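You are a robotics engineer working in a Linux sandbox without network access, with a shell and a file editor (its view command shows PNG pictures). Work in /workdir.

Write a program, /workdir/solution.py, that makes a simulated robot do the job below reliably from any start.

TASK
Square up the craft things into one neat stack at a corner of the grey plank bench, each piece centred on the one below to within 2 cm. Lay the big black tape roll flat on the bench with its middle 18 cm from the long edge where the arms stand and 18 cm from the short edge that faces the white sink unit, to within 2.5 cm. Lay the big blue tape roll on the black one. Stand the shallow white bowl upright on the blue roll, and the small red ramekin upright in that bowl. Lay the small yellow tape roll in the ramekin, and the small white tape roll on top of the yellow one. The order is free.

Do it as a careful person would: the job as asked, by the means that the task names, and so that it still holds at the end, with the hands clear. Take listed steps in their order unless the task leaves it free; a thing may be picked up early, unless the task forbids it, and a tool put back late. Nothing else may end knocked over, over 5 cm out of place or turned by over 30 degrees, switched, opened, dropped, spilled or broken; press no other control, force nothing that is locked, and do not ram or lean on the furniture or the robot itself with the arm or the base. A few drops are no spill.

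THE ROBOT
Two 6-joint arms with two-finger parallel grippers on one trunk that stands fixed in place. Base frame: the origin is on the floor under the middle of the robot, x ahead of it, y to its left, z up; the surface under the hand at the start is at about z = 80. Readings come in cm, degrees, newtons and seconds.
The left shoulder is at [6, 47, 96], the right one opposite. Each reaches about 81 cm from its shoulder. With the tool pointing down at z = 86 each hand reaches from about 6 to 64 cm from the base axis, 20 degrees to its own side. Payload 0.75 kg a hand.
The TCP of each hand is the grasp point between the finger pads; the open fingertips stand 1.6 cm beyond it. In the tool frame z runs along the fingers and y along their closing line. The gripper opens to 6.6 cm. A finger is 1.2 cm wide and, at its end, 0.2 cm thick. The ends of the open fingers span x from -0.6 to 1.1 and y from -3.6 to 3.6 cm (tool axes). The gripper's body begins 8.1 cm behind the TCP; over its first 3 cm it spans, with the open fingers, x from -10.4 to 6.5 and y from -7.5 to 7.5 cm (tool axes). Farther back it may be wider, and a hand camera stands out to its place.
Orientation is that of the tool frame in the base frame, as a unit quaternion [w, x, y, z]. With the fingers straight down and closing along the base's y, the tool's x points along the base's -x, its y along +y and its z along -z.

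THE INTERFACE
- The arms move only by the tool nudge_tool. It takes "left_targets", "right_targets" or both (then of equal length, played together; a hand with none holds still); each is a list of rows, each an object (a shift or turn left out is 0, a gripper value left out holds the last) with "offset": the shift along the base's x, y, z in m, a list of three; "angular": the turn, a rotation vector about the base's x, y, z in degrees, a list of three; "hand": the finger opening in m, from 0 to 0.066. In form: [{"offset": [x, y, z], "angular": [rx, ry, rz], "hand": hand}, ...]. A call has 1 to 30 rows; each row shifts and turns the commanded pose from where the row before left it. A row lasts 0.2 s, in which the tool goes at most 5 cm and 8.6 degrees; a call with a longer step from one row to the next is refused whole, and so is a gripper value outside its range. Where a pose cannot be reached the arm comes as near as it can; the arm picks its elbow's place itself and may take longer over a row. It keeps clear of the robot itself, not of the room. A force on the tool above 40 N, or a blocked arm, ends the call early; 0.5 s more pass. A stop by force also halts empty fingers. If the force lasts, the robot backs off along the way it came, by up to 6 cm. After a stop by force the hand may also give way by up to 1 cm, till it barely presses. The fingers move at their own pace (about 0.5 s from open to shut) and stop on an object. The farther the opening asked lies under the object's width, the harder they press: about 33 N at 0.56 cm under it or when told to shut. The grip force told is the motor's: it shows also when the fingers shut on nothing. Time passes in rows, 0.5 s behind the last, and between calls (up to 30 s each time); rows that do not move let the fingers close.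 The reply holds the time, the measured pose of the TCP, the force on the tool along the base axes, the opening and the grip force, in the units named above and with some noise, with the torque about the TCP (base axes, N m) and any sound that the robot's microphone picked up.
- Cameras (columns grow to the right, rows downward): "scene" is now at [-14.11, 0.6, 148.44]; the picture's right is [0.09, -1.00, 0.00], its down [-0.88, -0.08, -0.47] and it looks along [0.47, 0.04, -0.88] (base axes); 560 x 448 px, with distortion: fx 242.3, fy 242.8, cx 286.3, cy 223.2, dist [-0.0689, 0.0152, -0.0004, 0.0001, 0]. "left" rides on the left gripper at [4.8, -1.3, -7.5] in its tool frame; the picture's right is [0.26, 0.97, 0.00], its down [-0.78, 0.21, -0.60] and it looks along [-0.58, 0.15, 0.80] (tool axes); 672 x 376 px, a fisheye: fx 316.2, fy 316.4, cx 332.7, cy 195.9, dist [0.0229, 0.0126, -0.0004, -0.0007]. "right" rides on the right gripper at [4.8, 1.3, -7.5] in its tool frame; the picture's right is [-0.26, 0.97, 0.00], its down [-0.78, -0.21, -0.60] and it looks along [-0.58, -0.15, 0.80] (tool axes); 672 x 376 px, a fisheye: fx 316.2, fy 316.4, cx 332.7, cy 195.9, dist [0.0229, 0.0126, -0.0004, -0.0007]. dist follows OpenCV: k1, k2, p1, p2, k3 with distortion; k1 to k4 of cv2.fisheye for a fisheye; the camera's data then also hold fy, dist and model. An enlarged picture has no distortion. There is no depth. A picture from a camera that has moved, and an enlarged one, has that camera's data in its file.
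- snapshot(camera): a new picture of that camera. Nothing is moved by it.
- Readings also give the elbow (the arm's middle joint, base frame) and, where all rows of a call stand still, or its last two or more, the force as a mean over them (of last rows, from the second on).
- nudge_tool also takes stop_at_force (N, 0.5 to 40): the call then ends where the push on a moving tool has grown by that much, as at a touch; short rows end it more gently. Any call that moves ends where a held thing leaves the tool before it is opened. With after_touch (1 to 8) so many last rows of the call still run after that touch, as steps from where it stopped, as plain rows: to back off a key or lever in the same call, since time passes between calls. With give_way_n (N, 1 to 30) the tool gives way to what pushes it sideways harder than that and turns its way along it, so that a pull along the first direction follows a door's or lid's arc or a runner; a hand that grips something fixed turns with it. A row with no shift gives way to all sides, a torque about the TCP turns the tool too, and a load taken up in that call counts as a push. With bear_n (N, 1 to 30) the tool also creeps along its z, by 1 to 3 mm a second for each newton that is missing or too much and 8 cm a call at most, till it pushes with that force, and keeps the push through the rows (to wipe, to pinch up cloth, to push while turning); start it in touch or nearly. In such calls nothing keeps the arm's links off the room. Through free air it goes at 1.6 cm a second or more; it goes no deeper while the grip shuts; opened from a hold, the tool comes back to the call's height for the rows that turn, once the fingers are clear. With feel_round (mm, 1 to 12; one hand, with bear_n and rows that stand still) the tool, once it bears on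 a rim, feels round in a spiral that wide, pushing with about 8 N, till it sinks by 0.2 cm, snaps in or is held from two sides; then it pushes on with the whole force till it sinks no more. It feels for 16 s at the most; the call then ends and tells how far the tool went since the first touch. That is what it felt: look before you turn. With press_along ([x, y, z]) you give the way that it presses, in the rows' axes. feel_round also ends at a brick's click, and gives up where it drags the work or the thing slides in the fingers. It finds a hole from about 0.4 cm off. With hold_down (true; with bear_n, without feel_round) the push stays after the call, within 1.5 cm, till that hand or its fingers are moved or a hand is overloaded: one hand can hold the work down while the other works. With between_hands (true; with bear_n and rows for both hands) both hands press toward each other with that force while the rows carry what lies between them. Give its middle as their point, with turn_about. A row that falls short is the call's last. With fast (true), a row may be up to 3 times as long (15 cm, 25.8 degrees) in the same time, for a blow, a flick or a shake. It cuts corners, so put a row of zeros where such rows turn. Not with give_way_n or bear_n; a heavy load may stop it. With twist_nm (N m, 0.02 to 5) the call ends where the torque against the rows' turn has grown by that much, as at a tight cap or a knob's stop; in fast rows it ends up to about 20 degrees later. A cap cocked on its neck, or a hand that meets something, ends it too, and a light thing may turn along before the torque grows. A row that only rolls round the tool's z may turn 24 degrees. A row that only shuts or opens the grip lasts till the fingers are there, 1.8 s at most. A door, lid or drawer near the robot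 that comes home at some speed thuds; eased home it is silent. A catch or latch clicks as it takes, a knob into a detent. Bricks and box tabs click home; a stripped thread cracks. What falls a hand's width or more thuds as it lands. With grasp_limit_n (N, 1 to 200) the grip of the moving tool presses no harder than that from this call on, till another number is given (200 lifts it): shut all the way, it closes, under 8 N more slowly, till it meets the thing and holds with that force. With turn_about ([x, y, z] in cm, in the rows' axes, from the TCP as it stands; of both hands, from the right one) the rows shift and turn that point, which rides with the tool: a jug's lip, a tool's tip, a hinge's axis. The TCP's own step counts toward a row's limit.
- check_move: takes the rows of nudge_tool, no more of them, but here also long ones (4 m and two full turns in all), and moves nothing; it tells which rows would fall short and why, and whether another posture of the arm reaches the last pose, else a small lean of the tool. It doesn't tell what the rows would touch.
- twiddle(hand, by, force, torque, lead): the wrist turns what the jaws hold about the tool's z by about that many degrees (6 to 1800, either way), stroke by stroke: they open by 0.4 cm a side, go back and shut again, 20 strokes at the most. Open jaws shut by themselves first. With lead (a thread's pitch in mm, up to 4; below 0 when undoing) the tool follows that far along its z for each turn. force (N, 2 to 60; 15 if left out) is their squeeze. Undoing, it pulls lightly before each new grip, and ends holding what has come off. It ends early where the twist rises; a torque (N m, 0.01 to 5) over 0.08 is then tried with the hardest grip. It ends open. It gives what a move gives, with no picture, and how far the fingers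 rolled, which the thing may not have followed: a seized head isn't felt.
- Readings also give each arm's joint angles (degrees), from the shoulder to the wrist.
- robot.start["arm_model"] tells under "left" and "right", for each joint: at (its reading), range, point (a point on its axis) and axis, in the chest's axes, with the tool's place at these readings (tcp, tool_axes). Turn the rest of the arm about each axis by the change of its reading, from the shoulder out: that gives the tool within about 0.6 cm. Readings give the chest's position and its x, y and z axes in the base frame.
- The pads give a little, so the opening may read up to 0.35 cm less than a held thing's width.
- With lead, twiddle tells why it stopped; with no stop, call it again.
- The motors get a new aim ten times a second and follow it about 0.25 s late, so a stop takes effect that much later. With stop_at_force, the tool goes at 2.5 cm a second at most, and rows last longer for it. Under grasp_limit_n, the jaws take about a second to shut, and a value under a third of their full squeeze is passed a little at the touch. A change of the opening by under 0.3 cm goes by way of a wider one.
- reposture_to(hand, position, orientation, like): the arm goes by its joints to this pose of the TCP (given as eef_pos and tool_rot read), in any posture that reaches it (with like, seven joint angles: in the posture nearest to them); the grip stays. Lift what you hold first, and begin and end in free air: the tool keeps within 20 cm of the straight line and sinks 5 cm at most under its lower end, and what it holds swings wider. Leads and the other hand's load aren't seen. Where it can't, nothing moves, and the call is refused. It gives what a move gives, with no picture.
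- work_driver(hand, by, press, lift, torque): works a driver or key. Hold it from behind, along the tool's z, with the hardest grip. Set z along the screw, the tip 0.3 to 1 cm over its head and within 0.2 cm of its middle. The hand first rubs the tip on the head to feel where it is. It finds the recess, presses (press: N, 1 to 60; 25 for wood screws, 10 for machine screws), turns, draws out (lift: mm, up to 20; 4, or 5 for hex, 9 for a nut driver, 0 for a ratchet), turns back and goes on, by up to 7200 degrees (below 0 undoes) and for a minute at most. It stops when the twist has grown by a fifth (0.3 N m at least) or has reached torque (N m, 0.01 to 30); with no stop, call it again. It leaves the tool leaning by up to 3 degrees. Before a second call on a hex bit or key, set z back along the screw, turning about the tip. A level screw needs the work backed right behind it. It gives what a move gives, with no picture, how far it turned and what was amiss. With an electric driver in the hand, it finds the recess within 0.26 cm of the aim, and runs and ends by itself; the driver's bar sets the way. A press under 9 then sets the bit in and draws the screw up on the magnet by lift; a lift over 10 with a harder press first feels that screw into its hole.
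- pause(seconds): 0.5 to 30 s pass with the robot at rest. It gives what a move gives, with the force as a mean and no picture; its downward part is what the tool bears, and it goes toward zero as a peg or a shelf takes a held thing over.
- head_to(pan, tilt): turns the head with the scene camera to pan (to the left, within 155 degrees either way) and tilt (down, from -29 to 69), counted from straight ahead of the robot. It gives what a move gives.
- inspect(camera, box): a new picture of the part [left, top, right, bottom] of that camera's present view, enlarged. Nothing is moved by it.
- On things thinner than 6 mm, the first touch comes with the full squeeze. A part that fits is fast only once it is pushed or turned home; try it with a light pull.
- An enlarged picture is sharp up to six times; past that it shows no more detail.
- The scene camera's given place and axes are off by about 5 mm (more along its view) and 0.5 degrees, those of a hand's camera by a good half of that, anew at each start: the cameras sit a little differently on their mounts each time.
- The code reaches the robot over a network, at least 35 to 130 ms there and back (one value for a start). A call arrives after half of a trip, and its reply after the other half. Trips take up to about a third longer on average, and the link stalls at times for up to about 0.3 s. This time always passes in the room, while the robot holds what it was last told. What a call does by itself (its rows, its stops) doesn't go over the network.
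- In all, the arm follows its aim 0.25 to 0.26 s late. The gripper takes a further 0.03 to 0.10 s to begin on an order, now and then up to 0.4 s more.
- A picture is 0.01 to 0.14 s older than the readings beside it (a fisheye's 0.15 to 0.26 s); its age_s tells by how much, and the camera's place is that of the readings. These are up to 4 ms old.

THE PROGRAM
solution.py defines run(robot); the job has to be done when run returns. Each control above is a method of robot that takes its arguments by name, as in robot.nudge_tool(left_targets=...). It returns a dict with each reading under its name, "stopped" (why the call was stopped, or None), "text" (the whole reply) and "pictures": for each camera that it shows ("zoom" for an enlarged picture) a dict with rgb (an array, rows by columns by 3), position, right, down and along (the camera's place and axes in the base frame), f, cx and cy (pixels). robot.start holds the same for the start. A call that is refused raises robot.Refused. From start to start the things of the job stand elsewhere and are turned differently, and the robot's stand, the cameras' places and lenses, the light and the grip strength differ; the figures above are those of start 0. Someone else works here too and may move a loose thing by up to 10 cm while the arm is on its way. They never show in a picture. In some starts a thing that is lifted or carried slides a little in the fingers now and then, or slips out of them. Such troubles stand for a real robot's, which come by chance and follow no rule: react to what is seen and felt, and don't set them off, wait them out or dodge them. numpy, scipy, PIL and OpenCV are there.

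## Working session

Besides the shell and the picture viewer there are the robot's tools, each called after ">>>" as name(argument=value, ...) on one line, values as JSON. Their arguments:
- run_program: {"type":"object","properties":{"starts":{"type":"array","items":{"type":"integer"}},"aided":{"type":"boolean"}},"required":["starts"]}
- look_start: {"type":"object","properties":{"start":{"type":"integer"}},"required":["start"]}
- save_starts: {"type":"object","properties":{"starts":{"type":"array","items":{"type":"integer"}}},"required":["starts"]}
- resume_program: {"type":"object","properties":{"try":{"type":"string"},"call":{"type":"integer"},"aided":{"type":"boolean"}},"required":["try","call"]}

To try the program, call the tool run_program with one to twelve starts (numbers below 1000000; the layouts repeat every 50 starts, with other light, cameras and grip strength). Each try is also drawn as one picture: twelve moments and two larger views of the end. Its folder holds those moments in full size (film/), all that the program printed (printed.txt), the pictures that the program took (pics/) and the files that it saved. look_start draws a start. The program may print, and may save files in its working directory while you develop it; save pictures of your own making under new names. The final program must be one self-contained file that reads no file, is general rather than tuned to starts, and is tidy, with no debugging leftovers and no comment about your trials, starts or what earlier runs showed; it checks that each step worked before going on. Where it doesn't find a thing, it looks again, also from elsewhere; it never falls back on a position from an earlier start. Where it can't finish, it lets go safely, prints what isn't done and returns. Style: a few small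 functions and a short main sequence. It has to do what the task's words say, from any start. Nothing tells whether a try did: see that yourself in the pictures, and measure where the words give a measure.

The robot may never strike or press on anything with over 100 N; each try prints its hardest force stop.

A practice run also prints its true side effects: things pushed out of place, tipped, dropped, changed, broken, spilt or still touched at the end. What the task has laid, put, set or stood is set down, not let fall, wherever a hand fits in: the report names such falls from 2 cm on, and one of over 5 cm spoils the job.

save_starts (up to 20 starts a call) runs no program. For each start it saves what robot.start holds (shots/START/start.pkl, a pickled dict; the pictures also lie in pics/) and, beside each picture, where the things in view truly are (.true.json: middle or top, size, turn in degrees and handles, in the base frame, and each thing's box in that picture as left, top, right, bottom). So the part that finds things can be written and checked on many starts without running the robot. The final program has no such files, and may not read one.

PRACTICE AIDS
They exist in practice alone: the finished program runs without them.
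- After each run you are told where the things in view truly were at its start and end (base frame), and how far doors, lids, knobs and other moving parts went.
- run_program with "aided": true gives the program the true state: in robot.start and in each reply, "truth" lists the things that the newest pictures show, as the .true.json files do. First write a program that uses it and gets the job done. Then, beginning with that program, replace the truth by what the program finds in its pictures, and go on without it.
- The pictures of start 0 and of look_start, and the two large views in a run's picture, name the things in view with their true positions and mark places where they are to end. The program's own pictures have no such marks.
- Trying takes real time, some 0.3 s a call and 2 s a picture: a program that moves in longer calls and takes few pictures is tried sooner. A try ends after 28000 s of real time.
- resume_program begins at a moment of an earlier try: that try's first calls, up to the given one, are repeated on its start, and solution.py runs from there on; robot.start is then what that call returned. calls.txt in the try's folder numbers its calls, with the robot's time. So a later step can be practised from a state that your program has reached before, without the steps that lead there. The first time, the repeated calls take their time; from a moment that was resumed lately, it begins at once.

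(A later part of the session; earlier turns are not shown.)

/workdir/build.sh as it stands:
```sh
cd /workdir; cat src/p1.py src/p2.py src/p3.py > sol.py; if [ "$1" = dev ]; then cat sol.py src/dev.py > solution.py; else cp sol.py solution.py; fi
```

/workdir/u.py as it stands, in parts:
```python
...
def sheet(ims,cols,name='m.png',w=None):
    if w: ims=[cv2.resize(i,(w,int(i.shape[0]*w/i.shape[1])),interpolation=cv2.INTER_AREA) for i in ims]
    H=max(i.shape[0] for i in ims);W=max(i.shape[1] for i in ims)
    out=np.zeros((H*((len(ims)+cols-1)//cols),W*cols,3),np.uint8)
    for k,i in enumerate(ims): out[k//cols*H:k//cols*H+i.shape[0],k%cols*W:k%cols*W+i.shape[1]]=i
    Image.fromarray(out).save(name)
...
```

>>> run_program(starts=[1031,2032,3034,4035,5036,6037,7038,8039,9041,10042,11043,12049])

```text
start 1031: the program ran to its end; ended at 292 s after 216 calls; force stops 0; side effects: none; picture: runs/028_start1031/film.png
truly, at the start (base frame, cm): duct tape middle [31.6, 1.2, 82.4], turned -91.0 degrees; masking tape middle [59.3, -26.8, 81.2], turned -146.0 degrees; shallow bowl middle [64.4, 7.3, 82.2], turned -104.0 degrees; ramekin middle [66.0, -11.6, 82.3], turned -15.0 degrees; dish top [64.4, 7.3, 80.5], turned -104.0 degrees; insulating tape middle [49.9, 15.0, 80.9], turned -158.0 degrees; ramekin top [66.0, -11.6, 80.8], turned -15.0 degrees; insulating tape middle [30.8, -28.7, 80.9], turned 59.0 degrees
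truly, at the end (base frame, cm): duct tape middle [38.5, -14.8, 82.4], turned -111.0 degrees; bench top top [62.5, 47.0, 80.0], turned -90.0 degrees; masking tape middle [38.7, -14.5, 86.0], turned -122.0 degrees; shallow bowl middle [38.9, -14.8, 89.5], turned -134.0 degrees; ramekin middle [38.5, -14.6, 90.1], turned 37.0 degrees; dish top [38.9, -14.8, 87.8], turned -134.0 degrees; insulating tape middle [38.3, -14.6, 89.5], turned 136.0 degrees; ramekin top [38.5, -14.6, 88.6], turned 37.0 degrees; insulating tape middle [38.3, -14.6, 91.4], turned 96.0 degrees
truly, parts that move: air pump dial turns from 0 (shut) to 90 (open) degrees: 0 at the start, 0 to 0 on the way, 0 at the end
The stack is done.

start 2032: the program ran to its end; ended at 366 s after 251 calls; force stops 0; side effects: none; picture: runs/028_start2032/film.png
truly, at the start (base frame, cm): duct tape middle [35.4, 0.9, 82.4], turned 26.0 degrees; masking tape middle [67.7, -18.9, 81.2], turned -95.0 degrees; shallow bowl middle [54.7, 18.3, 82.2], turned 173.0 degrees; ramekin middle [59.3, -5.9, 82.3], turned 83.0 degrees; dish top [54.7, 18.3, 80.5], turned 173.0 degrees; insulating tape middle [37.8, 18.9, 80.9], turned -65.0 degrees; ramekin top [59.3, -5.9, 80.8], turned 83.0 degrees; insulating tape middle [36.0, -22.4, 80.9], turned -79.0 degrees
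truly, at the end (base frame, cm): duct tape middle [43.5, -10.2, 82.4], turned 32.0 degrees; bench top top [67.5, 52.0, 80.0], turned -90.0 degrees; masking tape middle [43.4, -10.3, 86.0], turned -39.0 degrees; shallow bowl middle [43.4, -10.3, 89.5], turned -156.0 degrees; ramekin middle [42.9, -10.1, 90.1], turned -171.0 degrees; dish top [43.4, -10.3, 87.8], turned -156.0 degrees; insulating tape middle [42.8, -9.9, 89.5], turned -161.0 degrees; ramekin top [42.9, -10.1, 88.6], turned -171.0 degrees; insulating tape middle [42.6, -10.0, 91.4], turned -42.0 degrees
truly, parts that move: air pump dial turns from 0 (shut) to 90 (open) degrees: 0 at the start, 0 to 0 on the way, 0 at the end
Trying again: the black roll is not where it was.
The stack is done.

start 3034: the program ran to its end; ended at 347 s after 237 calls; force stops 0; side effects: none; picture: runs/028_start3034/film.png
truly, at the start (base frame, cm): duct tape middle [34.5, -1.6, 82.4], turned 10.0 degrees; bench top top [62.5, 47.0, 80.0], turned -90.0 degrees; masking tape middle [67.8, -24.7, 81.2], turned -75.0 degrees; shallow bowl middle [62.7, 4.5, 82.2], turned -3.0 degrees; ramekin middle [62.1, -9.8, 82.3], turned 179.0 degrees; dish top [62.7, 4.5, 80.5], turned -3.0 degrees; insulating tape middle [46.8, 14.4, 80.9], turned 4.0 degrees; insulating tape middle [46.7, -28.1, 80.9], turned -85.0 degrees
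truly, at the end (base frame, cm): duct tape middle [38.7, -14.8, 82.4], turned -5.0 degrees; bench top top [62.5, 47.0, 80.0], turned -90.0 degrees; masking tape middle [38.5, -14.9, 86.0], turned -25.0 degrees; shallow bowl middle [38.9, -15.1, 89.5], turned -32.0 degrees; ramekin middle [38.5, -15.0, 90.1], turned -143.0 degrees; dish top [38.9, -15.1, 87.8], turned -32.0 degrees; insulating tape middle [39.1, -14.9, 89.5], turned -57.0 degrees; ramekin top [38.5, -15.0, 88.6], turned -143.0 degrees; insulating tape middle [39.2, -14.6, 91.4], turned -25.0 degrees
truly, parts that move: air pump dial turns from 0 (shut) to 90 (open) degrees: 0 at the start, 0 to 0 on the way, 0 at the end
Trying again: the yellow roll is not where it was.
Trying again: the fingers met something on their way to the yellow roll.
The stack is done.

start 4035: the program ran to its end; ended at 297 s after 215 calls; force stops 0; side effects: none; picture: runs/028_start4035/film.png
truly, at the start (base frame, cm): duct tape middle [31.2, -11.6, 82.4], turned 12.0 degrees; bench top top [62.5, 47.0, 80.0], turned -90.0 degrees; masking tape middle [62.8, -22.5, 81.2], turned -19.0 degrees; shallow bowl middle [65.7, 10.6, 82.2], turned -9.0 degrees; ramekin middle [63.9, -7.7, 82.3], turned -27.0 degrees; dish top [65.7, 10.6, 80.5], turned -9.0 degrees; insulating tape middle [39.1, 15.3, 80.9], turned -54.0 degrees; insulating tape middle [28.0, -27.9, 80.9], turned 13.0 degrees
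truly, at the end (base frame, cm): duct tape middle [38.8, -14.8, 82.4], turned 9.0 degrees; bench top top [62.5, 47.0, 80.0], turned -90.0 degrees; masking tape middle [38.8, -14.7, 86.0], turned 34.0 degrees; shallow bowl middle [39.1, -14.9, 89.5], turned -40.0 degrees; ramekin middle [38.5, -15.0, 90.1], turned 12.0 degrees; dish top [39.1, -14.9, 87.8], turned -40.0 degrees; insulating tape middle [38.5, -14.8, 89.5], turned -111.0 degrees; ramekin top [38.5, -15.0, 88.6], turned 12.0 degrees; insulating tape middle [38.4, -14.6, 91.4], turned 67.0 degrees
truly, parts that move: air pump dial turns from 0 (shut) to 90 (open) degrees: 0 at the start, 0 to 0 on the way, 0 at the end
Trying again: the black roll is not where it was.
The stack is done.

start 5036: the program ran to its end; ended at 334 s after 236 calls; force stops 0; side effects: none; picture: runs/028_start5036/film.png
truly, at the start (base frame, cm): duct tape middle [25.1, 8.2, 82.4], turned -111.0 degrees; bench top top [62.5, 57.0, 80.0], turned -90.0 degrees; masking tape middle [57.9, -15.6, 81.2], turned -173.0 degrees; shallow bowl middle [52.7, 20.6, 82.2], turned -99.0 degrees; ramekin middle [55.6, -1.6, 82.3], turned -56.0 degrees; dish top [52.7, 20.6, 80.5], turned -99.0 degrees; insulating tape middle [33.3, 28.4, 80.9], turned -46.0 degrees; ramekin top [55.6, -1.6, 80.8], turned -56.0 degrees; insulating tape middle [36.0, -17.9, 80.9], turned 66.0 degrees
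truly, at the end (base frame, cm): duct tape middle [38.7, -4.6, 82.4], turned -101.0 degrees; bench top top [62.5, 57.0, 80.0], turned -90.0 degrees; masking tape middle [38.7, -4.7, 86.0], turned -123.0 degrees; shallow bowl middle [39.0, -4.7, 89.5], turned -88.0 degrees; ramekin middle [38.2, -4.7, 90.1], turned -12.0 degrees; dish top [39.0, -4.7, 87.8], turned -88.0 degrees; insulating tape middle [38.3, -4.9, 89.5], turned -163.0 degrees; ramekin top [38.2, -4.7, 88.6], turned -12.0 degrees; insulating tape middle [38.0, -4.7, 91.4], turned 48.0 degrees
truly, parts that move: air pump dial turns from 0 (shut) to 90 (open) degrees: 0 at the start, 0 to 0 on the way, 0 at the end
The stack is done.

start 6037: the program ran to its end; ended at 330 s after 244 calls; force stops 0; side effects: none; picture: runs/028_start6037/film.png
truly, at the start (base frame, cm): duct tape middle [25.4, 8.2, 82.4], turned 38.0 degrees; bench top top [62.5, 62.0, 80.0], turned -90.0 degrees; masking tape middle [53.6, -12.1, 81.2], turned -1.0 degrees; shallow bowl middle [57.8, 25.4, 82.2], turned 2.0 degrees; ramekin middle [62.2, 4.8, 82.3], turned -58.0 degrees; dish top [57.8, 25.4, 80.5], turned 2.0 degrees; insulating tape middle [35.4, 32.2, 80.9], turned -97.0 degrees; insulating tape middle [37.5, -14.9, 80.9], turned -90.0 degrees
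truly, at the end (base frame, cm): duct tape middle [38.6, 0.2, 82.4], turned 63.0 degrees; bench top top [62.5, 62.0, 80.0], turned -90.0 degrees; masking tape middle [38.7, 0.4, 86.0], turned 14.0 degrees; shallow bowl middle [39.2, 0.2, 89.5], turned -18.0 degrees; ramekin middle [39.2, -0.1, 90.1], turned -115.0 degrees; dish top [39.2, 0.2, 87.8], turned -18.0 degrees; insulating tape middle [39.0, 0.1, 89.5], turned -118.0 degrees; ramekin top [39.2, -0.1, 88.6], turned -115.0 degrees; insulating tape middle [39.3, 0.3, 91.4], turned -86.0 degrees
truly, parts that move: air pump dial turns from 0 (shut) to 90 (open) degrees: 0 at the start, 0 to 0 on the way, 0 at the end
Trying again: the black roll is not where it was.
Trying again: the blue roll slipped out of the fingers.
Trying again: the blue roll slipped out of the fingers.
The stack is done.

start 7038: the program ran to its end; ended at 285 s after 205 calls; force stops 0; side effects: none; picture: runs/028_start7038/film.png
truly, at the start (base frame, cm): duct tape middle [36.0, 4.0, 82.4], turned -90.0 degrees; bench top top [62.5, 52.0, 80.0], turned -90.0 degrees; masking tape middle [66.2, -22.2, 81.2], turned -145.0 degrees; shallow bowl middle [65.7, 16.3, 82.2], turned -174.0 degrees; ramekin middle [53.8, -7.1, 82.3], turned -72.0 degrees; dish top [65.7, 16.3, 80.5], turned -174.0 degrees; insulating tape middle [42.7, 24.7, 80.9], turned 122.0 degrees; ramekin top [53.8, -7.1, 80.8], turned -72.0 degrees; insulating tape middle [28.5, -25.1, 80.9], turned -18.0 degrees
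truly, at the end (base frame, cm): duct tape middle [38.5, -10.0, 82.4], turned -86.0 degrees; bench top top [62.5, 52.0, 80.0], turned -90.0 degrees; masking tape middle [38.6, -10.0, 86.0], turned -90.0 degrees; shallow bowl middle [38.6, -10.0, 89.5], turned 150.0 degrees; ramekin middle [38.2, -10.0, 90.1], turned -51.0 degrees; dish top [38.6, -10.0, 87.8], turned 150.0 degrees; insulating tape middle [38.4, -9.7, 89.5], turned 48.0 degrees; ramekin top [38.2, -10.0, 88.6], turned -51.0 degrees; insulating tape middle [38.4, -9.8, 91.4], turned 18.0 degrees
truly, parts that move: air pump dial turns from 0 (shut) to 90 (open) degrees: 0 at the start, 0 to 0 on the way, 0 at the end
The stack is done.

start 8039: the program ran to its end; ended at 286 s after 209 calls; force stops 0; side effects: none; picture: runs/028_start8039/film.png
truly, at the start (base frame, cm): duct tape middle [26.0, -0.5, 82.4], turned -158.0 degrees; bench top top [62.5, 52.0, 80.0], turned -90.0 degrees; masking tape middle [59.5, -16.3, 81.2], turned 172.0 degrees; shallow bowl middle [52.9, 19.9, 82.2], turned 177.0 degrees; ramekin middle [55.8, -2.0, 82.3], turned 118.0 degrees; dish top [52.9, 19.9, 80.5], turned 177.0 degrees; insulating tape middle [26.4, 15.4, 80.9], turned -163.0 degrees; ramekin top [55.8, -2.0, 80.8], turned 118.0 degrees; insulating tape middle [30.0, -25.3, 80.9], turned 34.0 degrees
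truly, at the end (base frame, cm): duct tape middle [38.5, -9.8, 82.4], turned 180.0 degrees; bench top top [62.5, 52.0, 80.0], turned -90.0 degrees; masking tape middle [38.4, -9.7, 86.0], turned -138.0 degrees; shallow bowl middle [38.6, -9.9, 89.5], turned -157.0 degrees; ramekin middle [38.0, -9.5, 90.1], turned 142.0 degrees; dish top [38.6, -9.9, 87.8], turned -157.0 degrees; insulating tape middle [38.1, -9.2, 89.5], turned 138.0 degrees; ramekin top [38.0, -9.5, 88.6], turned 142.0 degrees; insulating tape middle [38.2, -9.3, 91.4], turned 74.0 degrees
truly, parts that move: air pump dial turns from 0 (shut) to 90 (open) degrees: 0 at the start, 0 to 0 on the way, 0 at the end
The stack is done.

start 9041: the program ran to its end; ended at 299 s after 223 calls; force stops 0; side effects: none; picture: runs/028_start9041/film.png
truly, at the start (base frame, cm): duct tape middle [35.9, 18.4, 82.4], turned 0.0 degrees; bench top top [62.5, 62.0, 80.0], turned -90.0 degrees; masking tape middle [56.8, -11.1, 81.2], turned -82.0 degrees; shallow bowl middle [52.6, 34.5, 82.2], turned -35.0 degrees; ramekin middle [58.6, 3.4, 82.3], turned -177.0 degrees; dish top [52.6, 34.5, 80.5], turned -35.0 degrees; insulating tape middle [35.9, 36.2, 80.9], turned -84.0 degrees; ramekin top [58.6, 3.4, 80.8], turned -177.0 degrees; insulating tape middle [37.2, -13.9, 80.9], turned -49.0 degrees
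truly, at the end (base frame, cm): duct tape middle [38.7, -0.2, 82.4], turned 48.0 degrees; bench top top [62.5, 62.0, 80.0], turned -90.0 degrees; masking tape middle [38.5, -0.1, 86.0], turned -32.0 degrees; shallow bowl middle [38.6, -0.2, 89.5], turned -43.0 degrees; ramekin middle [38.2, -0.1, 90.1], turned 130.0 degrees; dish top [38.6, -0.2, 87.8], turned -43.0 degrees; insulating tape middle [38.1, 0.2, 89.5], turned -120.0 degrees; ramekin top [38.2, -0.1, 88.6], turned 130.0 degrees; insulating tape middle [38.1, -0.2, 91.4], turned -65.0 degrees
truly, parts that move: air pump dial turns from 0 (shut) to 90 (open) degrees: 0 at the start, 0 to 0 on the way, 0 at the end
Trying again: the black roll is not where it was.
The stack is done.

start 10042: the program ran to its end; ended at 352 s after 244 calls; force stops 0; side effects: none; picture: runs/028_start10042/film.png
truly, at the start (base frame, cm): duct tape middle [38.7, 5.1, 82.4], turned -179.0 degrees; bench top top [62.5, 57.0, 80.0], turned -90.0 degrees; masking tape middle [68.1, -13.0, 81.2], turned -46.0 degrees; shallow bowl middle [55.1, 22.4, 82.2], turned 122.0 degrees; ramekin middle [53.4, -2.3, 82.3], turned -28.0 degrees; dish top [55.1, 22.4, 80.5], turned 122.0 degrees; insulating tape middle [23.4, 25.6, 80.9], turned -10.0 degrees; ramekin top [53.4, -2.3, 80.8], turned -28.0 degrees; insulating tape middle [37.3, -18.4, 80.9], turned -63.0 degrees
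truly, at the end (base frame, cm): duct tape middle [38.7, -5.3, 82.4], turned -157.0 degrees; bench top top [62.5, 57.0, 80.0], turned -90.0 degrees; masking tape middle [38.9, -5.1, 86.0], turned 7.0 degrees; shallow bowl middle [39.4, -5.5, 89.5], turned 121.0 degrees; ramekin middle [39.3, -5.3, 90.1], turned -49.0 degrees; dish top [39.4, -5.5, 87.8], turned 121.0 degrees; insulating tape middle [39.4, -5.2, 89.5], turned -97.0 degrees; ramekin top [39.3, -5.3, 88.6], turned -49.0 degrees; insulating tape middle [39.3, -5.1, 91.4], turned -83.0 degrees
truly, parts that move: air pump dial turns from 0 (shut) to 90 (open) degrees: 0 at the start, 0 to 0 on the way, 0 at the end
The stack is done.

start 11043: the program ran to its end; ended at 294 s after 208 calls; force stops 0; side effects: none; picture: runs/028_start11043/film.png
truly, at the start (base frame, cm): duct tape middle [36.9, -5.7, 82.4], turned -11.0 degrees; bench top top [62.5, 47.0, 80.0], turned -90.0 degrees; masking tape middle [60.9, -26.4, 81.2], turned -15.0 degrees; shallow bowl middle [54.7, 19.7, 82.2], turned -104.0 degrees; ramekin middle [63.9, -10.6, 82.3], turned 98.0 degrees; dish top [54.7, 19.7, 80.5], turned -104.0 degrees; insulating tape middle [37.7, 24.9, 80.9], turned -96.0 degrees; ramekin top [63.9, -10.6, 80.8], turned 98.0 degrees; insulating tape middle [42.3, -28.5, 80.9], turned 54.0 degrees
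truly, at the end (base frame, cm): duct tape middle [38.6, -14.9, 82.4], turned -21.0 degrees; bench top top [62.5, 47.0, 80.0], turned -90.0 degrees; masking tape middle [38.3, -14.9, 86.0], turned 27.0 degrees; shallow bowl middle [38.5, -15.2, 89.5], turned -78.0 degrees; ramekin middle [37.8, -14.9, 90.1], turned 142.0 degrees; dish top [38.5, -15.2, 87.8], turned -78.0 degrees; insulating tape middle [37.7, -14.7, 89.5], turned -162.0 degrees; ramekin top [37.8, -14.9, 88.6], turned 142.0 degrees; insulating tape middle [37.8, -14.8, 91.4], turned 45.0 degrees
truly, parts that move: air pump dial turns from 0 (shut) to 90 (open) degrees: 0 at the start, 0 to 0 on the way, 0 at the end
The stack is done.

start 12049: the program ran to its end; ended at 386 s after 246 calls; force stops 0; side effects: none; picture: runs/028_start12049/film.png
truly, at the start (base frame, cm): duct tape middle [30.4, 0.2, 82.4], turned 150.0 degrees; bench top top [62.5, 57.0, 80.0], turned -90.0 degrees; masking tape middle [63.8, -16.2, 81.2], turned -3.0 degrees; shallow bowl middle [53.0, 11.8, 82.2], turned 0.0 degrees; ramekin middle [58.0, -0.6, 82.3], turned -88.0 degrees; dish top [53.0, 11.8, 80.5], turned 0.0 degrees; insulating tape middle [37.9, 14.1, 80.9], turned -54.0 degrees; ramekin top [58.0, -0.6, 80.8], turned -88.0 degrees; insulating tape middle [38.3, -18.3, 80.9], turned 115.0 degrees
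truly, at the end (base frame, cm): duct tape middle [38.6, -5.2, 82.4], turned 142.0 degrees; bench top top [62.5, 57.0, 80.0], turned -90.0 degrees; masking tape middle [38.5, -5.1, 86.0], turned 54.0 degrees; shallow bowl middle [38.6, -5.1, 89.5], turned -5.0 degrees; ramekin middle [38.1, -4.9, 90.1], turned -41.0 degrees; dish top [38.6, -5.1, 87.8], turned -5.0 degrees; insulating tape middle [38.1, -4.9, 89.5], turned -159.0 degrees; ramekin top [38.1, -4.9, 88.6], turned -41.0 degrees; insulating tape middle [38.1, -5.0, 91.4], turned -11.0 degrees
Trying again: the white roll is not where it was.
The stack is done.
```

```bash
cd /workdir && ls runs/028_start3034 && ls runs/028_start3034/pics | grep png | tr '\n' ' ' | sed 's/.png//g' | cut -c1-1500; echo; ls runs/028_start6037/pics | grep png | tr '\n' ' ' | sed 's/.png//g' | cut -c1-900
```

```text
calls.txt
film
film.png
pics
printed.txt
solution.py
000_left 000_right 000_scene 008_scene 009_zoom 010_zoom 011_zoom 012_zoom 013_zoom 014_zoom 015_zoom 016_zoom 021_right 024_right 035_zoom 039_zoom 049_zoom 050_zoom 051_zoom 052_zoom 053_zoom 054_zoom 058_right 061_right 074_zoom 080_zoom 087_zoom 088_zoom 089_zoom 091_zoom 092_zoom 096_left 100_left 110_zoom 113_zoom 121_zoom 122_zoom 123_zoom 124_zoom 128_right 131_right 143_zoom 144_zoom 148_zoom 154_zoom 155_zoom 156_zoom 157_zoom 161_left 164_left 180_zoom 181_zoom 182_zoom 183_zoom 187_right 191_right 196_zoom 197_zoom 198_zoom 199_zoom 200_zoom 203_right 207_right 213_zoom 214_zoom 215_zoom 216_zoom 220_right 223_right 233_right 234_zoom 237_right 242_zoom 243_zoom 244_zoom 248_right 251_right 262_right 263_zoom 265_right 273_zoom 274_zoom 

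000_left 000_right 000_scene 008_scene 009_zoom 010_zoom 011_zoom 012_zoom 013_zoom 014_zoom 015_zoom 019_left 023_left 028_zoom 029_zoom 030_zoom 031_zoom 032_zoom 033_zoom 034_zoom 035_zoom 039_left 043_left 051_zoom 055_zoom 062_zoom 063_zoom 064_zoom 065_zoom 066_zoom 067_zoom 071_right 074_right 084_zoom 086_zoom 087_zoom 088_zoom 089_zoom 090_zoom 094_right 097_right 108_zoom 109_zoom 110_zoom 111_zoom 113_zoom 114_zoom 118_right 121_right 132_zoom 133_zoom 135_zoom 144_zoom 145_zoom 146_zoom 147_zoom 148_zoom 152_left 156_left 171_zoom 174_zoom 180_zoom 181_zoom 182_zoom 183_zoom 184_zoom 187_left 191_left 204_zoom 205_zoom 209_zoom 218_zoom 219_zoom 220_zoom 221_zoom 225_left 228_left 237_left 238_zoom 240_left 248_zoom 249_zoom 250_zoom 253_right 257_right 268_right 269_zoom 271_right 278_zoom 279_zoom 
```

```bash
cd /workdir && python - <<'E'
from u import *
d='runs/028_start3034/pics/'
ims=[]
for n in '182_zoom 187_right 191_right 197_zoom 198_zoom 199_zoom 200_zoom 203_right 207_right 214_zoom 220_right 223_right'.split():
    i=np.array(Image.open(d+n+'.png').convert('RGB')); i=cv2.resize(i,(400,int(400*i.shape[0]/i.shape[1])),interpolation=cv2.INTER_AREA)[:260].copy(); cv2.putText(i,n,(4,16),0,.55,(255,255,0),2); ims.append(i)
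sheet(ims,4)
E
```

```text
(no output)
```

View /workdir/m.png

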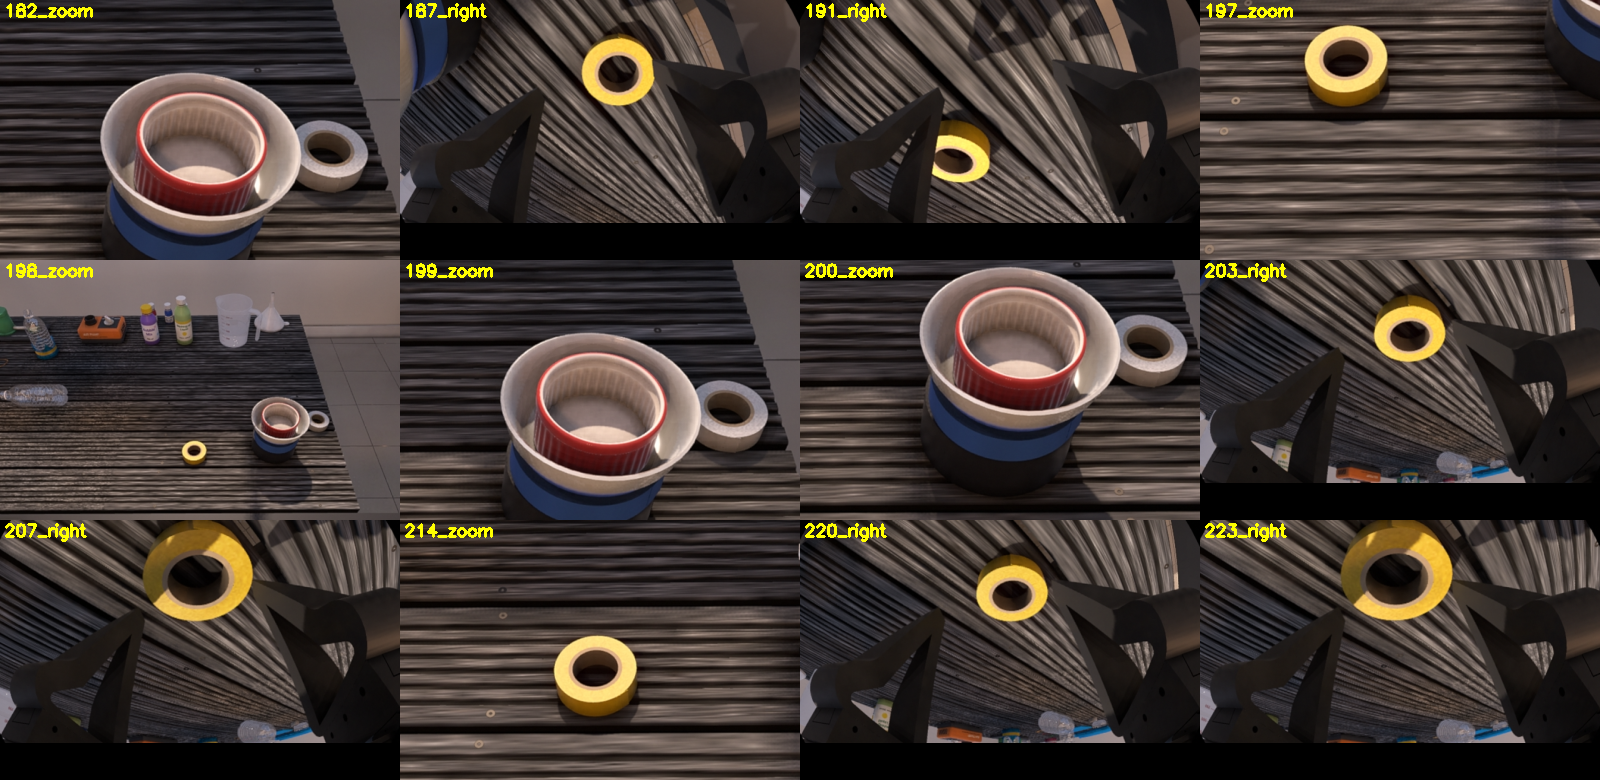

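```bash
cd /workdir && cp solution.py final_v1.py && bash build.sh dev && grep -n "inspect\|snapshot" runs/028_start3034/calls.txt | sed -n '/^1[5-7][0-9]/p' | tr '\n' ';'; python - <<'E'
from u import *
d='runs/028_start6037/pics/'
ims=[]
for n in '071_right 074_right 084_zoom 087_zoom 090_zoom 094_right 097_right 109_zoom 111_zoom 121_right 132_zoom 135_zoom'.split():
    i=np.array(Image.open(d+n+'.png').convert('RGB')); i=cv2.resize(i,(340,int(340*i.shape[0]/i.shape[1])),interpolation=cv2.INTER_AREA)[:270].copy(); cv2.putText(i,n,(4,16),0,.55,(255,255,0),2); ims.append(i)
sheet(ims,4)
E
```

```text
152:152 215.6 s inspect;153:153 215.9 s inspect;154:154 216.3 s inspect;155:155 216.9 s inspect;158:158 224.4 s snapshot;162:162 228.5 s snapshot;166:166 237.1 s inspect;167:167 237.4 s inspect;168:168 238.2 s inspect;169:169 238.9 s inspect;170:170 239.5 s inspect;173:173 247.3 s snapshot;176:176 250.3 s snapshot;
```

View /workdir/m.png

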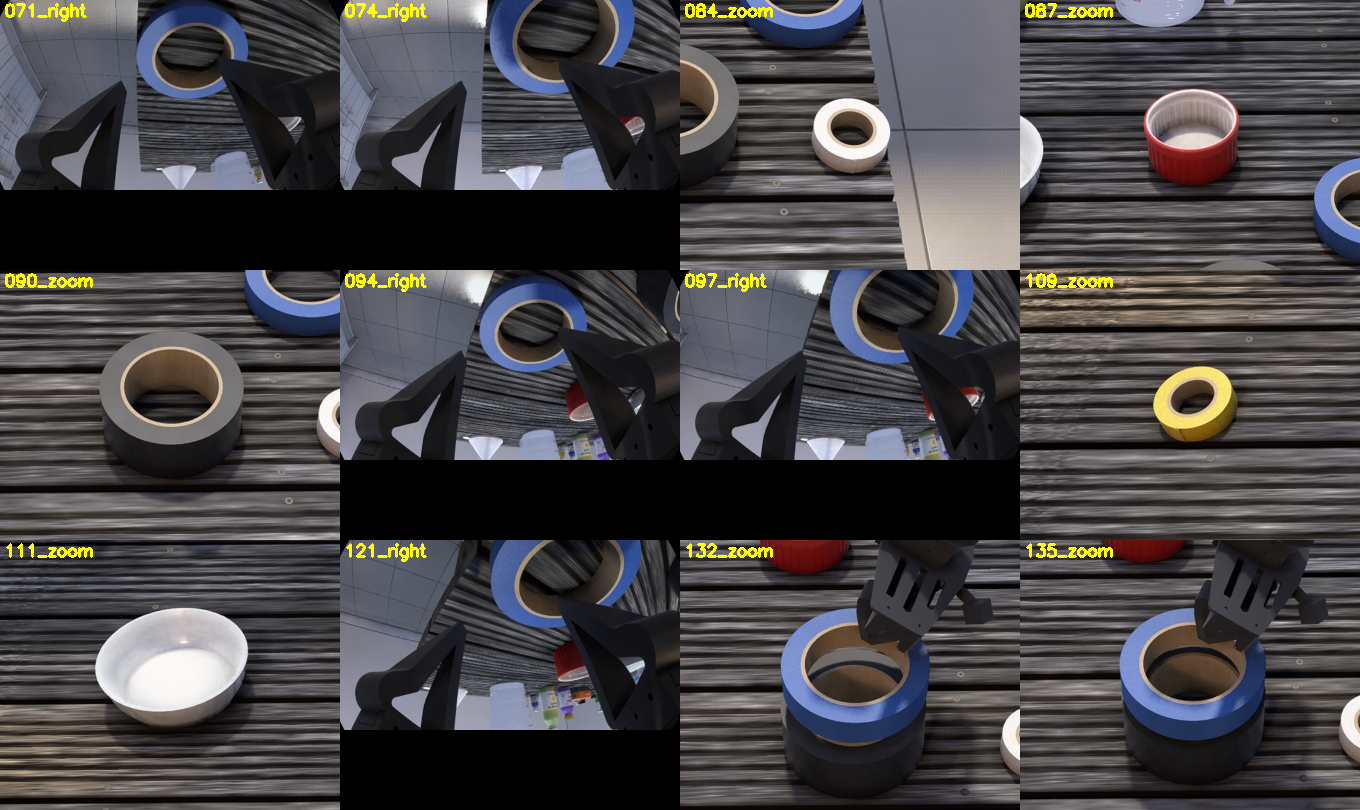

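>>> resume_program(try="028_start3034", call=165)

```text
start 3034: the program ran to its end; ended at 368 s after 79 calls; force stops 0; side effects: none; picture: runs/029_start3034/film.png
truly, at the start (base frame, cm): duct tape middle [34.5, -1.6, 82.4], turned 10.0 degrees; bench top top [62.5, 47.0, 80.0], turned -90.0 degrees; masking tape middle [67.8, -24.7, 81.2], turned -75.0 degrees; shallow bowl middle [62.7, 4.5, 82.2], turned -3.0 degrees; ramekin middle [62.1, -9.8, 82.3], turned 179.0 degrees; dish top [62.7, 4.5, 80.5], turned -3.0 degrees; insulating tape middle [46.8, 14.4, 80.9], turned 4.0 degrees; insulating tape middle [46.7, -28.1, 80.9], turned -85.0 degrees
truly, at the end (base frame, cm): duct tape middle [38.7, -14.8, 82.4], turned -5.0 degrees; bench top top [62.5, 47.0, 80.0], turned -90.0 degrees; masking tape middle [38.5, -14.9, 86.0], turned -25.0 degrees; shallow bowl middle [38.9, -15.1, 89.5], turned -32.0 degrees; ramekin middle [38.5, -15.0, 90.1], turned -143.0 degrees; dish top [38.9, -15.1, 87.8], turned -32.0 degrees; insulating tape middle [38.5, -14.8, 89.5], turned -55.0 degrees; ramekin top [38.5, -15.0, 88.6], turned -143.0 degrees; insulating tape middle [38.5, -14.8, 91.4], turned -22.0 degrees
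truly, parts that move: air pump dial turns from 0 (shut) to 90 (open) degrees: 0 at the start, 0 to 0 on the way, 0 at the end
The stack is done.
yelR10 whiR0
```

```bash
cd /workdir && bash build.sh && cmp solution.py final_v1.py && cmp solution.py runs/028_start1031/solution.py && echo same
```

```text
same
```

>>> run_program(starts=[123401,234505,345611,456713,567819,678924,789029,890133,901240,112344,223446,334548])

```text
start 123401: the program ran to its end; ended at 303 s after 221 calls; force stops 0; side effects: none; picture: runs/030_start123401/film.png
truly, at the start (base frame, cm): duct tape middle [42.4, 6.1, 82.4], turned -179.0 degrees; bench top top [62.5, 62.0, 80.0], turned -90.0 degrees; masking tape middle [57.5, -11.1, 81.2], turned -41.0 degrees; shallow bowl middle [55.2, 22.2, 82.2], turned 80.0 degrees; ramekin middle [63.7, 4.5, 82.3], turned -46.0 degrees; dish top [55.2, 22.2, 80.5], turned 80.0 degrees; insulating tape middle [23.7, 20.8, 80.9], turned -112.0 degrees; ramekin top [63.7, 4.5, 80.8], turned -46.0 degrees; insulating tape middle [38.1, -12.4, 80.9], turned 172.0 degrees
truly, at the end (base frame, cm): duct tape middle [38.7, -0.2, 82.4], turned -155.0 degrees; bench top top [62.5, 62.0, 80.0], turned -90.0 degrees; masking tape middle [38.8, -0.1, 86.0], turned 5.0 degrees; shallow bowl middle [39.1, -0.2, 89.5], turned 64.0 degrees; ramekin middle [38.7, -0.2, 90.1], turned -100.0 degrees; dish top [39.1, -0.2, 87.8], turned 64.0 degrees; insulating tape middle [38.5, -0.2, 89.5], turned -115.0 degrees; ramekin top [38.7, -0.2, 88.6], turned -100.0 degrees; insulating tape middle [38.7, -0.3, 91.4], turned 173.0 degrees
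truly, parts that move: air pump dial turns from 0 (shut) to 90 (open) degrees: 0 at the start, 0 to 0 on the way, 0 at the end
Trying again: the white roll is not where it was.
The stack is done.

start 234505: the program ran to its end; ended at 414 s after 288 calls; force stops 7, the hardest at 40 N; side effects: none; picture: runs/030_start234505/film.png
truly, at the start (base frame, cm): duct tape middle [30.0, 10.1, 82.4], turned 61.0 degrees; bench top top [67.5, 57.0, 80.0], turned -90.0 degrees; masking tape middle [62.6, -18.6, 81.2], turned -88.0 degrees; shallow bowl middle [69.8, 17.7, 82.2], turned 3.0 degrees; ramekin middle [61.8, 2.8, 82.3], turned -1.0 degrees; dish top [69.8, 17.7, 80.5], turned 3.0 degrees; insulating tape middle [30.7, 32.2, 80.9], turned -52.0 degrees; ramekin top [61.8, 2.8, 80.8], turned -1.0 degrees; insulating tape middle [42.8, -18.5, 80.9], turned -176.0 degrees
truly, at the end (base frame, cm): duct tape middle [43.7, -4.9, 82.4], turned 75.0 degrees; bench top top [67.5, 57.0, 80.0], turned -90.0 degrees; masking tape middle [43.5, -4.8, 86.0], turned -37.0 degrees; shallow bowl middle [43.7, -5.0, 89.5], turned -61.0 degrees; ramekin middle [43.4, -5.2, 90.1], turned -44.0 degrees; dish top [43.7, -5.0, 87.8], turned -61.0 degrees; insulating tape middle [43.4, -4.9, 89.5], turned -173.0 degrees; ramekin top [43.4, -5.2, 88.6], turned -44.0 degrees; insulating tape middle [43.4, -5.0, 91.4], turned 150.0 degrees
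truly, parts that move: air pump dial turns from 0 (shut) to 90 (open) degrees: 0 at the start, 0 to 0 on the way, 0 at the end
Trying again: the blue roll is not where it was.
Trying again: the left arm was stopped on its way.
The stack is done.

start 345611: the program ran to its end; ended at 316 s after 221 calls; force stops 0; side effects: none; picture: runs/030_start345611/film.png
truly, at the start (base frame, cm): duct tape middle [37.5, 8.7, 82.4], turned 166.0 degrees; bench top top [62.5, 57.0, 80.0], turned -90.0 degrees; masking tape middle [66.6, -14.0, 81.2], turned -86.0 degrees; shallow bowl middle [50.4, 25.9, 82.2], turned 79.0 degrees; ramekin middle [63.8, 9.6, 82.3], turned 48.0 degrees; dish top [50.4, 25.9, 80.5], turned 79.0 degrees; insulating tape middle [35.4, 26.7, 80.9], turned 5.0 degrees; insulating tape middle [52.2, -18.3, 80.9], turned 4.0 degrees
truly, at the end (base frame, cm): duct tape middle [38.4, -5.2, 82.4], turned -176.0 degrees; bench top top [62.5, 57.0, 80.0], turned -90.0 degrees; masking tape middle [38.5, -5.1, 86.0], turned -29.0 degrees; shallow bowl middle [38.8, -5.3, 89.5], turned 106.0 degrees; ramekin middle [38.4, -5.2, 90.1], turned -13.0 degrees; dish top [38.8, -5.3, 87.8], turned 106.0 degrees; insulating tape middle [38.4, -4.9, 89.5], turned -119.0 degrees; ramekin top [38.4, -5.2, 88.6], turned -13.0 degrees; insulating tape middle [38.3, -5.4, 91.4], turned 20.0 degrees
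truly, parts that move: air pump dial turns from 0 (shut) to 90 (open) degrees: 0 at the start, 0 to 0 on the way, 0 at the end
Trying again: the white roll is not where it was.
The stack is done.

start 456713: the program ran to its end; ended at 284 s after 200 calls; force stops 0; side effects: none; picture: runs/030_start456713/film.png
truly, at the start (base frame, cm): duct tape middle [28.0, -6.9, 82.4], turned 125.0 degrees; masking tape middle [53.5, -24.9, 81.2], turned -90.0 degrees; shallow bowl middle [57.9, 1.7, 82.2], turned 179.0 degrees; ramekin middle [67.3, -14.6, 82.3], turned -2.0 degrees; dish top [57.9, 1.7, 80.5], turned 179.0 degrees; insulating tape middle [37.1, 11.0, 80.9], turned -139.0 degrees; ramekin top [67.3, -14.6, 80.8], turned -2.0 degrees; insulating tape middle [42.0, -29.2, 80.9], turned -39.0 degrees
truly, at the end (base frame, cm): duct tape middle [38.7, -15.0, 82.4], turned 107.0 degrees; bench top top [62.5, 47.0, 80.0], turned -90.0 degrees; masking tape middle [38.8, -14.9, 86.0], turned -90.0 degrees; shallow bowl middle [38.9, -14.8, 89.5], turned -120.0 degrees; ramekin middle [38.9, -14.6, 90.1], turned 43.0 degrees; dish top [38.9, -14.8, 87.8], turned -120.0 degrees; insulating tape middle [39.1, -14.5, 89.5], turned 166.0 degrees; ramekin top [38.9, -14.6, 88.6], turned 43.0 degrees; insulating tape middle [39.1, -14.4, 91.4], turned 41.0 degrees
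The stack is done.

start 567819: the program ran to its end; ended at 335 s after 232 calls; force stops 0; side effects: none; picture: runs/030_start567819/film.png
truly, at the start (base frame, cm): duct tape middle [41.3, 8.1, 82.4], turned -89.0 degrees; bench top top [67.5, 57.0, 80.0], turned -90.0 degrees; masking tape middle [64.5, -12.7, 81.2], turned -139.0 degrees; shallow bowl middle [65.7, 20.8, 82.2], turned 171.0 degrees; ramekin middle [58.4, 3.2, 82.3], turned -150.0 degrees; dish top [65.7, 20.8, 80.5], turned 171.0 degrees; insulating tape middle [43.6, 22.4, 80.9], turned -122.0 degrees; ramekin top [58.4, 3.2, 80.8], turned -150.0 degrees; insulating tape middle [33.3, -19.5, 80.9], turned 161.0 degrees
truly, at the end (base frame, cm): duct tape middle [43.5, -5.2, 82.4], turned -70.0 degrees; bench top top [67.5, 57.0, 80.0], turned -90.0 degrees; masking tape middle [43.4, -5.1, 86.0], turned -95.0 degrees; shallow bowl middle [43.4, -5.1, 89.5], turned 138.0 degrees; ramekin middle [42.9, -5.3, 90.1], turned 173.0 degrees; dish top [43.4, -5.1, 87.8], turned 138.0 degrees; insulating tape middle [42.7, -5.1, 89.5], turned 136.0 degrees; ramekin top [42.9, -5.3, 88.6], turned 173.0 degrees; insulating tape middle [42.8, -5.3, 91.4], turned -164.0 degrees
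truly, parts that move: air pump dial turns from 0 (shut) to 90 (open) degrees: 0 at the start, 0 to 0 on the way, 0 at the end
Trying again: the yellow roll is not where it was.
The stack is done.

start 678924: the program ran to its end; ended at 327 s after 227 calls; force stops 0; side effects: none; picture: runs/030_start678924/film.png
truly, at the start (base frame, cm): duct tape middle [33.7, 12.2, 82.4], turned -1.0 degrees; bench top top [62.5, 67.0, 80.0], turned -90.0 degrees; masking tape middle [51.5, -7.3, 81.2], turned -1.0 degrees; shallow bowl middle [56.0, 27.4, 82.2], turned -87.0 degrees; ramekin middle [67.1, 12.3, 82.3], turned -26.0 degrees; dish top [56.0, 27.4, 80.5], turned -87.0 degrees; insulating tape middle [28.6, 32.6, 80.9], turned 86.0 degrees; insulating tape middle [38.7, -8.1, 80.9], turned -63.0 degrees
truly, at the end (base frame, cm): duct tape middle [38.6, 4.8, 82.4], turned -5.0 degrees; bench top top [62.5, 67.0, 80.0], turned -90.0 degrees; masking tape middle [38.6, 5.0, 86.0], turned -1.0 degrees; shallow bowl middle [38.7, 5.1, 89.5], turned -101.0 degrees; ramekin middle [38.5, 4.9, 90.1], turned -86.0 degrees; dish top [38.7, 5.1, 87.8], turned -101.0 degrees; insulating tape middle [38.5, 5.0, 89.5], turned 67.0 degrees; ramekin top [38.5, 4.9, 88.6], turned -86.0 degrees; insulating tape middle [38.5, 4.8, 91.4], turned 36.0 degrees
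truly, parts that move: air pump dial turns from 0 (shut) to 90 (open) degrees: 0 at the start, 0 to 0 on the way, 0 at the end
Trying again: the white roll is not where it was.
The stack is done.

start 789029: the program ran to its end; ended at 315 s after 229 calls; force stops 0; side effects: none; picture: runs/030_start789029/film.png
truly, at the start (base frame, cm): duct tape middle [27.5, -7.5, 82.4], turned -10.0 degrees; bench top top [62.5, 47.0, 80.0], turned -90.0 degrees; masking tape middle [53.4, -23.9, 81.2], turned -178.0 degrees; shallow bowl middle [45.3, 5.2, 82.2], turned -81.0 degrees; ramekin middle [67.9, -11.9, 82.3], turned 13.0 degrees; dish top [45.3, 5.2, 80.5], turned -81.0 degrees; insulating tape middle [35.8, 21.5, 80.9], turned 137.0 degrees; insulating tape middle [36.7, -26.6, 80.9], turned 98.0 degrees
truly, at the end (base frame, cm): duct tape middle [38.6, -14.9, 82.4], turned -30.0 degrees; bench top top [62.5, 47.0, 80.0], turned -90.0 degrees; masking tape middle [38.5, -14.7, 86.0], turned -159.0 degrees; shallow bowl middle [38.9, -14.8, 89.5], turned -43.0 degrees; ramekin middle [38.3, -14.7, 90.1], turned 65.0 degrees; dish top [38.9, -14.8, 87.8], turned -43.0 degrees; insulating tape middle [38.4, -14.5, 89.5], turned 124.0 degrees; ramekin top [38.3, -14.7, 88.6], turned 65.0 degrees; insulating tape middle [38.5, -14.4, 91.4], turned 97.0 degrees
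The stack is done.

start 890133: the program ran to its end; ended at 335 s after 233 calls; force stops 0; side effects: none; picture: runs/030_start890133/film.png
truly, at the start (base frame, cm): duct tape middle [41.4, -2.6, 82.4], turned 90.0 degrees; bench top top [62.5, 37.0, 80.0], turned -90.0 degrees; masking tape middle [61.9, -34.8, 81.2], turned -35.0 degrees; shallow bowl middle [58.6, 9.1, 82.2], turned 22.0 degrees; ramekin middle [67.9, -15.0, 82.3], turned 101.0 degrees; dish top [58.6, 9.1, 80.5], turned 22.0 degrees; insulating tape middle [39.0, 16.0, 80.9], turned -44.0 degrees; insulating tape middle [42.5, -39.1, 80.9], turned -21.0 degrees
truly, at the end (base frame, cm): duct tape middle [38.6, -24.8, 82.4], turned 78.0 degrees; bench top top [62.5, 37.0, 80.0], turned -90.0 degrees; masking tape middle [38.5, -24.7, 86.0], turned -11.0 degrees; shallow bowl middle [38.6, -24.7, 89.5], turned -74.0 degrees; ramekin middle [38.1, -24.5, 90.1], turned 145.0 degrees; insulating tape middle [38.2, -24.2, 89.5], turned -95.0 degrees; ramekin top [38.1, -24.5, 88.6], turned 145.0 degrees; insulating tape middle [38.2, -24.2, 91.4], turned 43.0 degrees
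truly, parts that move: air pump dial turns from 0 (shut) to 90 (open) degrees: 0 at the start, 0 to 0 on the way, 0 at the end
The stack is done.

start 901240: the program ran to its end; ended at 265 s after 195 calls; force stops 0; side effects: none; picture: runs/030_start901240/film.png
truly, at the start (base frame, cm): duct tape middle [35.8, 15.1, 82.4], turned 1.0 degrees; bench top top [67.5, 62.0, 80.0], turned -90.0 degrees; masking tape middle [67.4, -11.4, 81.2], turned -62.0 degrees; shallow bowl middle [63.9, 31.0, 82.2], turned 170.0 degrees; ramekin middle [59.3, 3.0, 82.3], turned -93.0 degrees; dish top [63.9, 31.0, 80.5], turned 170.0 degrees; insulating tape middle [40.6, 32.9, 80.9], turned 167.0 degrees; ramekin top [59.3, 3.0, 80.8], turned -93.0 degrees; insulating tape middle [48.6, -14.0, 80.9], turned 6.0 degrees
truly, at the end (base frame, cm): duct tape middle [43.6, -0.3, 82.4], turned 5.0 degrees; bench top top [67.5, 62.0, 80.0], turned -90.0 degrees; masking tape middle [43.6, -0.3, 86.0], turned -7.0 degrees; shallow bowl middle [43.7, -0.4, 89.5], turned 153.0 degrees; ramekin middle [43.4, -0.3, 90.1], turned -125.0 degrees; dish top [43.7, -0.4, 87.8], turned 153.0 degrees; insulating tape middle [43.4, -0.3, 89.5], turned 138.0 degrees; ramekin top [43.4, -0.3, 88.6], turned -125.0 degrees; insulating tape middle [43.2, -0.3, 91.4], turned -1.0 degrees
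truly, parts that move: air pump dial turns from 0 (shut) to 90 (open) degrees: 0 at the start, 0 to 0 on the way, 0 at the end
The stack is done.

start 112344: the program ran to its end; ended at 329 s after 227 calls; force stops 0; side effects: none; picture: runs/030_start112344/film.png
truly, at the start (base frame, cm): duct tape middle [39.7, 10.4, 82.4], turned 90.0 degrees; bench top top [62.5, 47.0, 80.0], turned -90.0 degrees; masking tape middle [67.8, -26.3, 81.2], turned 76.0 degrees; shallow bowl middle [61.8, 8.9, 82.2], turned -82.0 degrees; ramekin middle [65.8, -12.1, 82.3], turned 168.0 degrees; dish top [61.8, 8.9, 80.5], turned -82.0 degrees; insulating tape middle [47.0, 21.2, 80.9], turned -5.0 degrees; ramekin top [65.8, -12.1, 80.8], turned 168.0 degrees; insulating tape middle [50.3, -22.6, 80.9], turned -42.0 degrees
truly, at the end (base frame, cm): duct tape middle [38.9, -14.8, 82.4], turned 108.0 degrees; bench top top [62.5, 47.0, 80.0], turned -90.0 degrees; masking tape middle [38.9, -14.7, 86.0], turned 134.0 degrees; shallow bowl middle [39.3, -14.9, 89.5], turned -95.0 degrees; ramekin middle [38.9, -15.0, 90.1], turned -143.0 degrees; dish top [39.3, -14.9, 87.8], turned -95.0 degrees; insulating tape middle [39.0, -15.0, 89.5], turned -53.0 degrees; ramekin top [38.9, -15.0, 88.6], turned -143.0 degrees; insulating tape middle [38.9, -15.0, 91.4], turned -42.0 degrees
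truly, parts that move: air pump dial turns from 0 (shut) to 90 (open) degrees: 0 at the start, 0 to 0 on the way, 0 at the end
The stack is done.

start 223446: the program ran to its end; ended at 304 s after 208 calls; force stops 0; side effects: none; picture: runs/030_start223446/film.png
truly, at the start (base frame, cm): duct tape middle [28.7, 4.7, 82.4], turned 79.0 degrees; bench top top [62.5, 52.0, 80.0], turned -90.0 degrees; masking tape middle [61.4, -22.8, 81.2], turned 71.0 degrees; shallow bowl middle [67.3, 8.5, 82.2], turned 166.0 degrees; ramekin middle [61.7, -7.3, 82.3], turned -118.0 degrees; dish top [67.3, 8.5, 80.5], turned 166.0 degrees; insulating tape middle [39.6, 30.3, 80.9], turned 121.0 degrees; insulating tape middle [39.3, -25.2, 80.9], turned -172.0 degrees
truly, at the end (base frame, cm): duct tape middle [38.5, -9.9, 82.4], turned 76.0 degrees; bench top top [62.5, 52.0, 80.0], turned -90.0 degrees; masking tape middle [38.3, -9.8, 86.0], turned 127.0 degrees; shallow bowl middle [38.6, -10.0, 89.5], turned 106.0 degrees; ramekin middle [38.1, -9.9, 90.1], turned -75.0 degrees; dish top [38.6, -10.0, 87.8], turned 106.0 degrees; insulating tape middle [38.0, -9.6, 89.5], turned 34.0 degrees; ramekin top [38.1, -9.9, 88.6], turned -75.0 degrees; insulating tape middle [38.2, -9.9, 91.4], turned -170.0 degrees
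The stack is done.

start 334548: the program ran to its end; ended at 367 s after 265 calls; force stops 0; side effects: none; picture: runs/030_start334548/film.png
truly, at the start (base frame, cm): duct tape middle [41.0, 9.0, 82.4], turned -90.0 degrees; bench top top [67.5, 57.0, 80.0], turned -90.0 degrees; masking tape middle [69.8, -16.0, 81.2], turned 144.0 degrees; shallow bowl middle [69.3, 16.2, 82.2], turned -168.0 degrees; ramekin middle [55.2, 0.2, 82.3], turned -81.0 degrees; dish top [69.3, 16.2, 80.5], turned -168.0 degrees; insulating tape middle [34.2, 22.7, 80.9], turned -180.0 degrees; ramekin top [55.2, 0.2, 80.8], turned -81.0 degrees; insulating tape middle [39.6, -17.6, 80.9], turned 90.0 degrees
truly, at the end (base frame, cm): duct tape middle [43.1, -5.2, 82.4], turned -53.0 degrees; bench top top [67.5, 57.0, 80.0], turned -90.0 degrees; masking tape middle [43.0, -5.2, 86.0], turned -159.0 degrees; shallow bowl middle [43.4, -5.5, 89.5], turned 132.0 degrees; ramekin middle [43.1, -5.4, 90.1], turned -119.0 degrees; dish top [43.4, -5.5, 87.8], turned 132.0 degrees; insulating tape middle [43.2, -5.3, 89.5], turned 82.0 degrees; ramekin top [43.1, -5.4, 88.6], turned -119.0 degrees; insulating tape middle [43.1, -5.4, 91.4], turned 53.0 degrees
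The stack is done.
```

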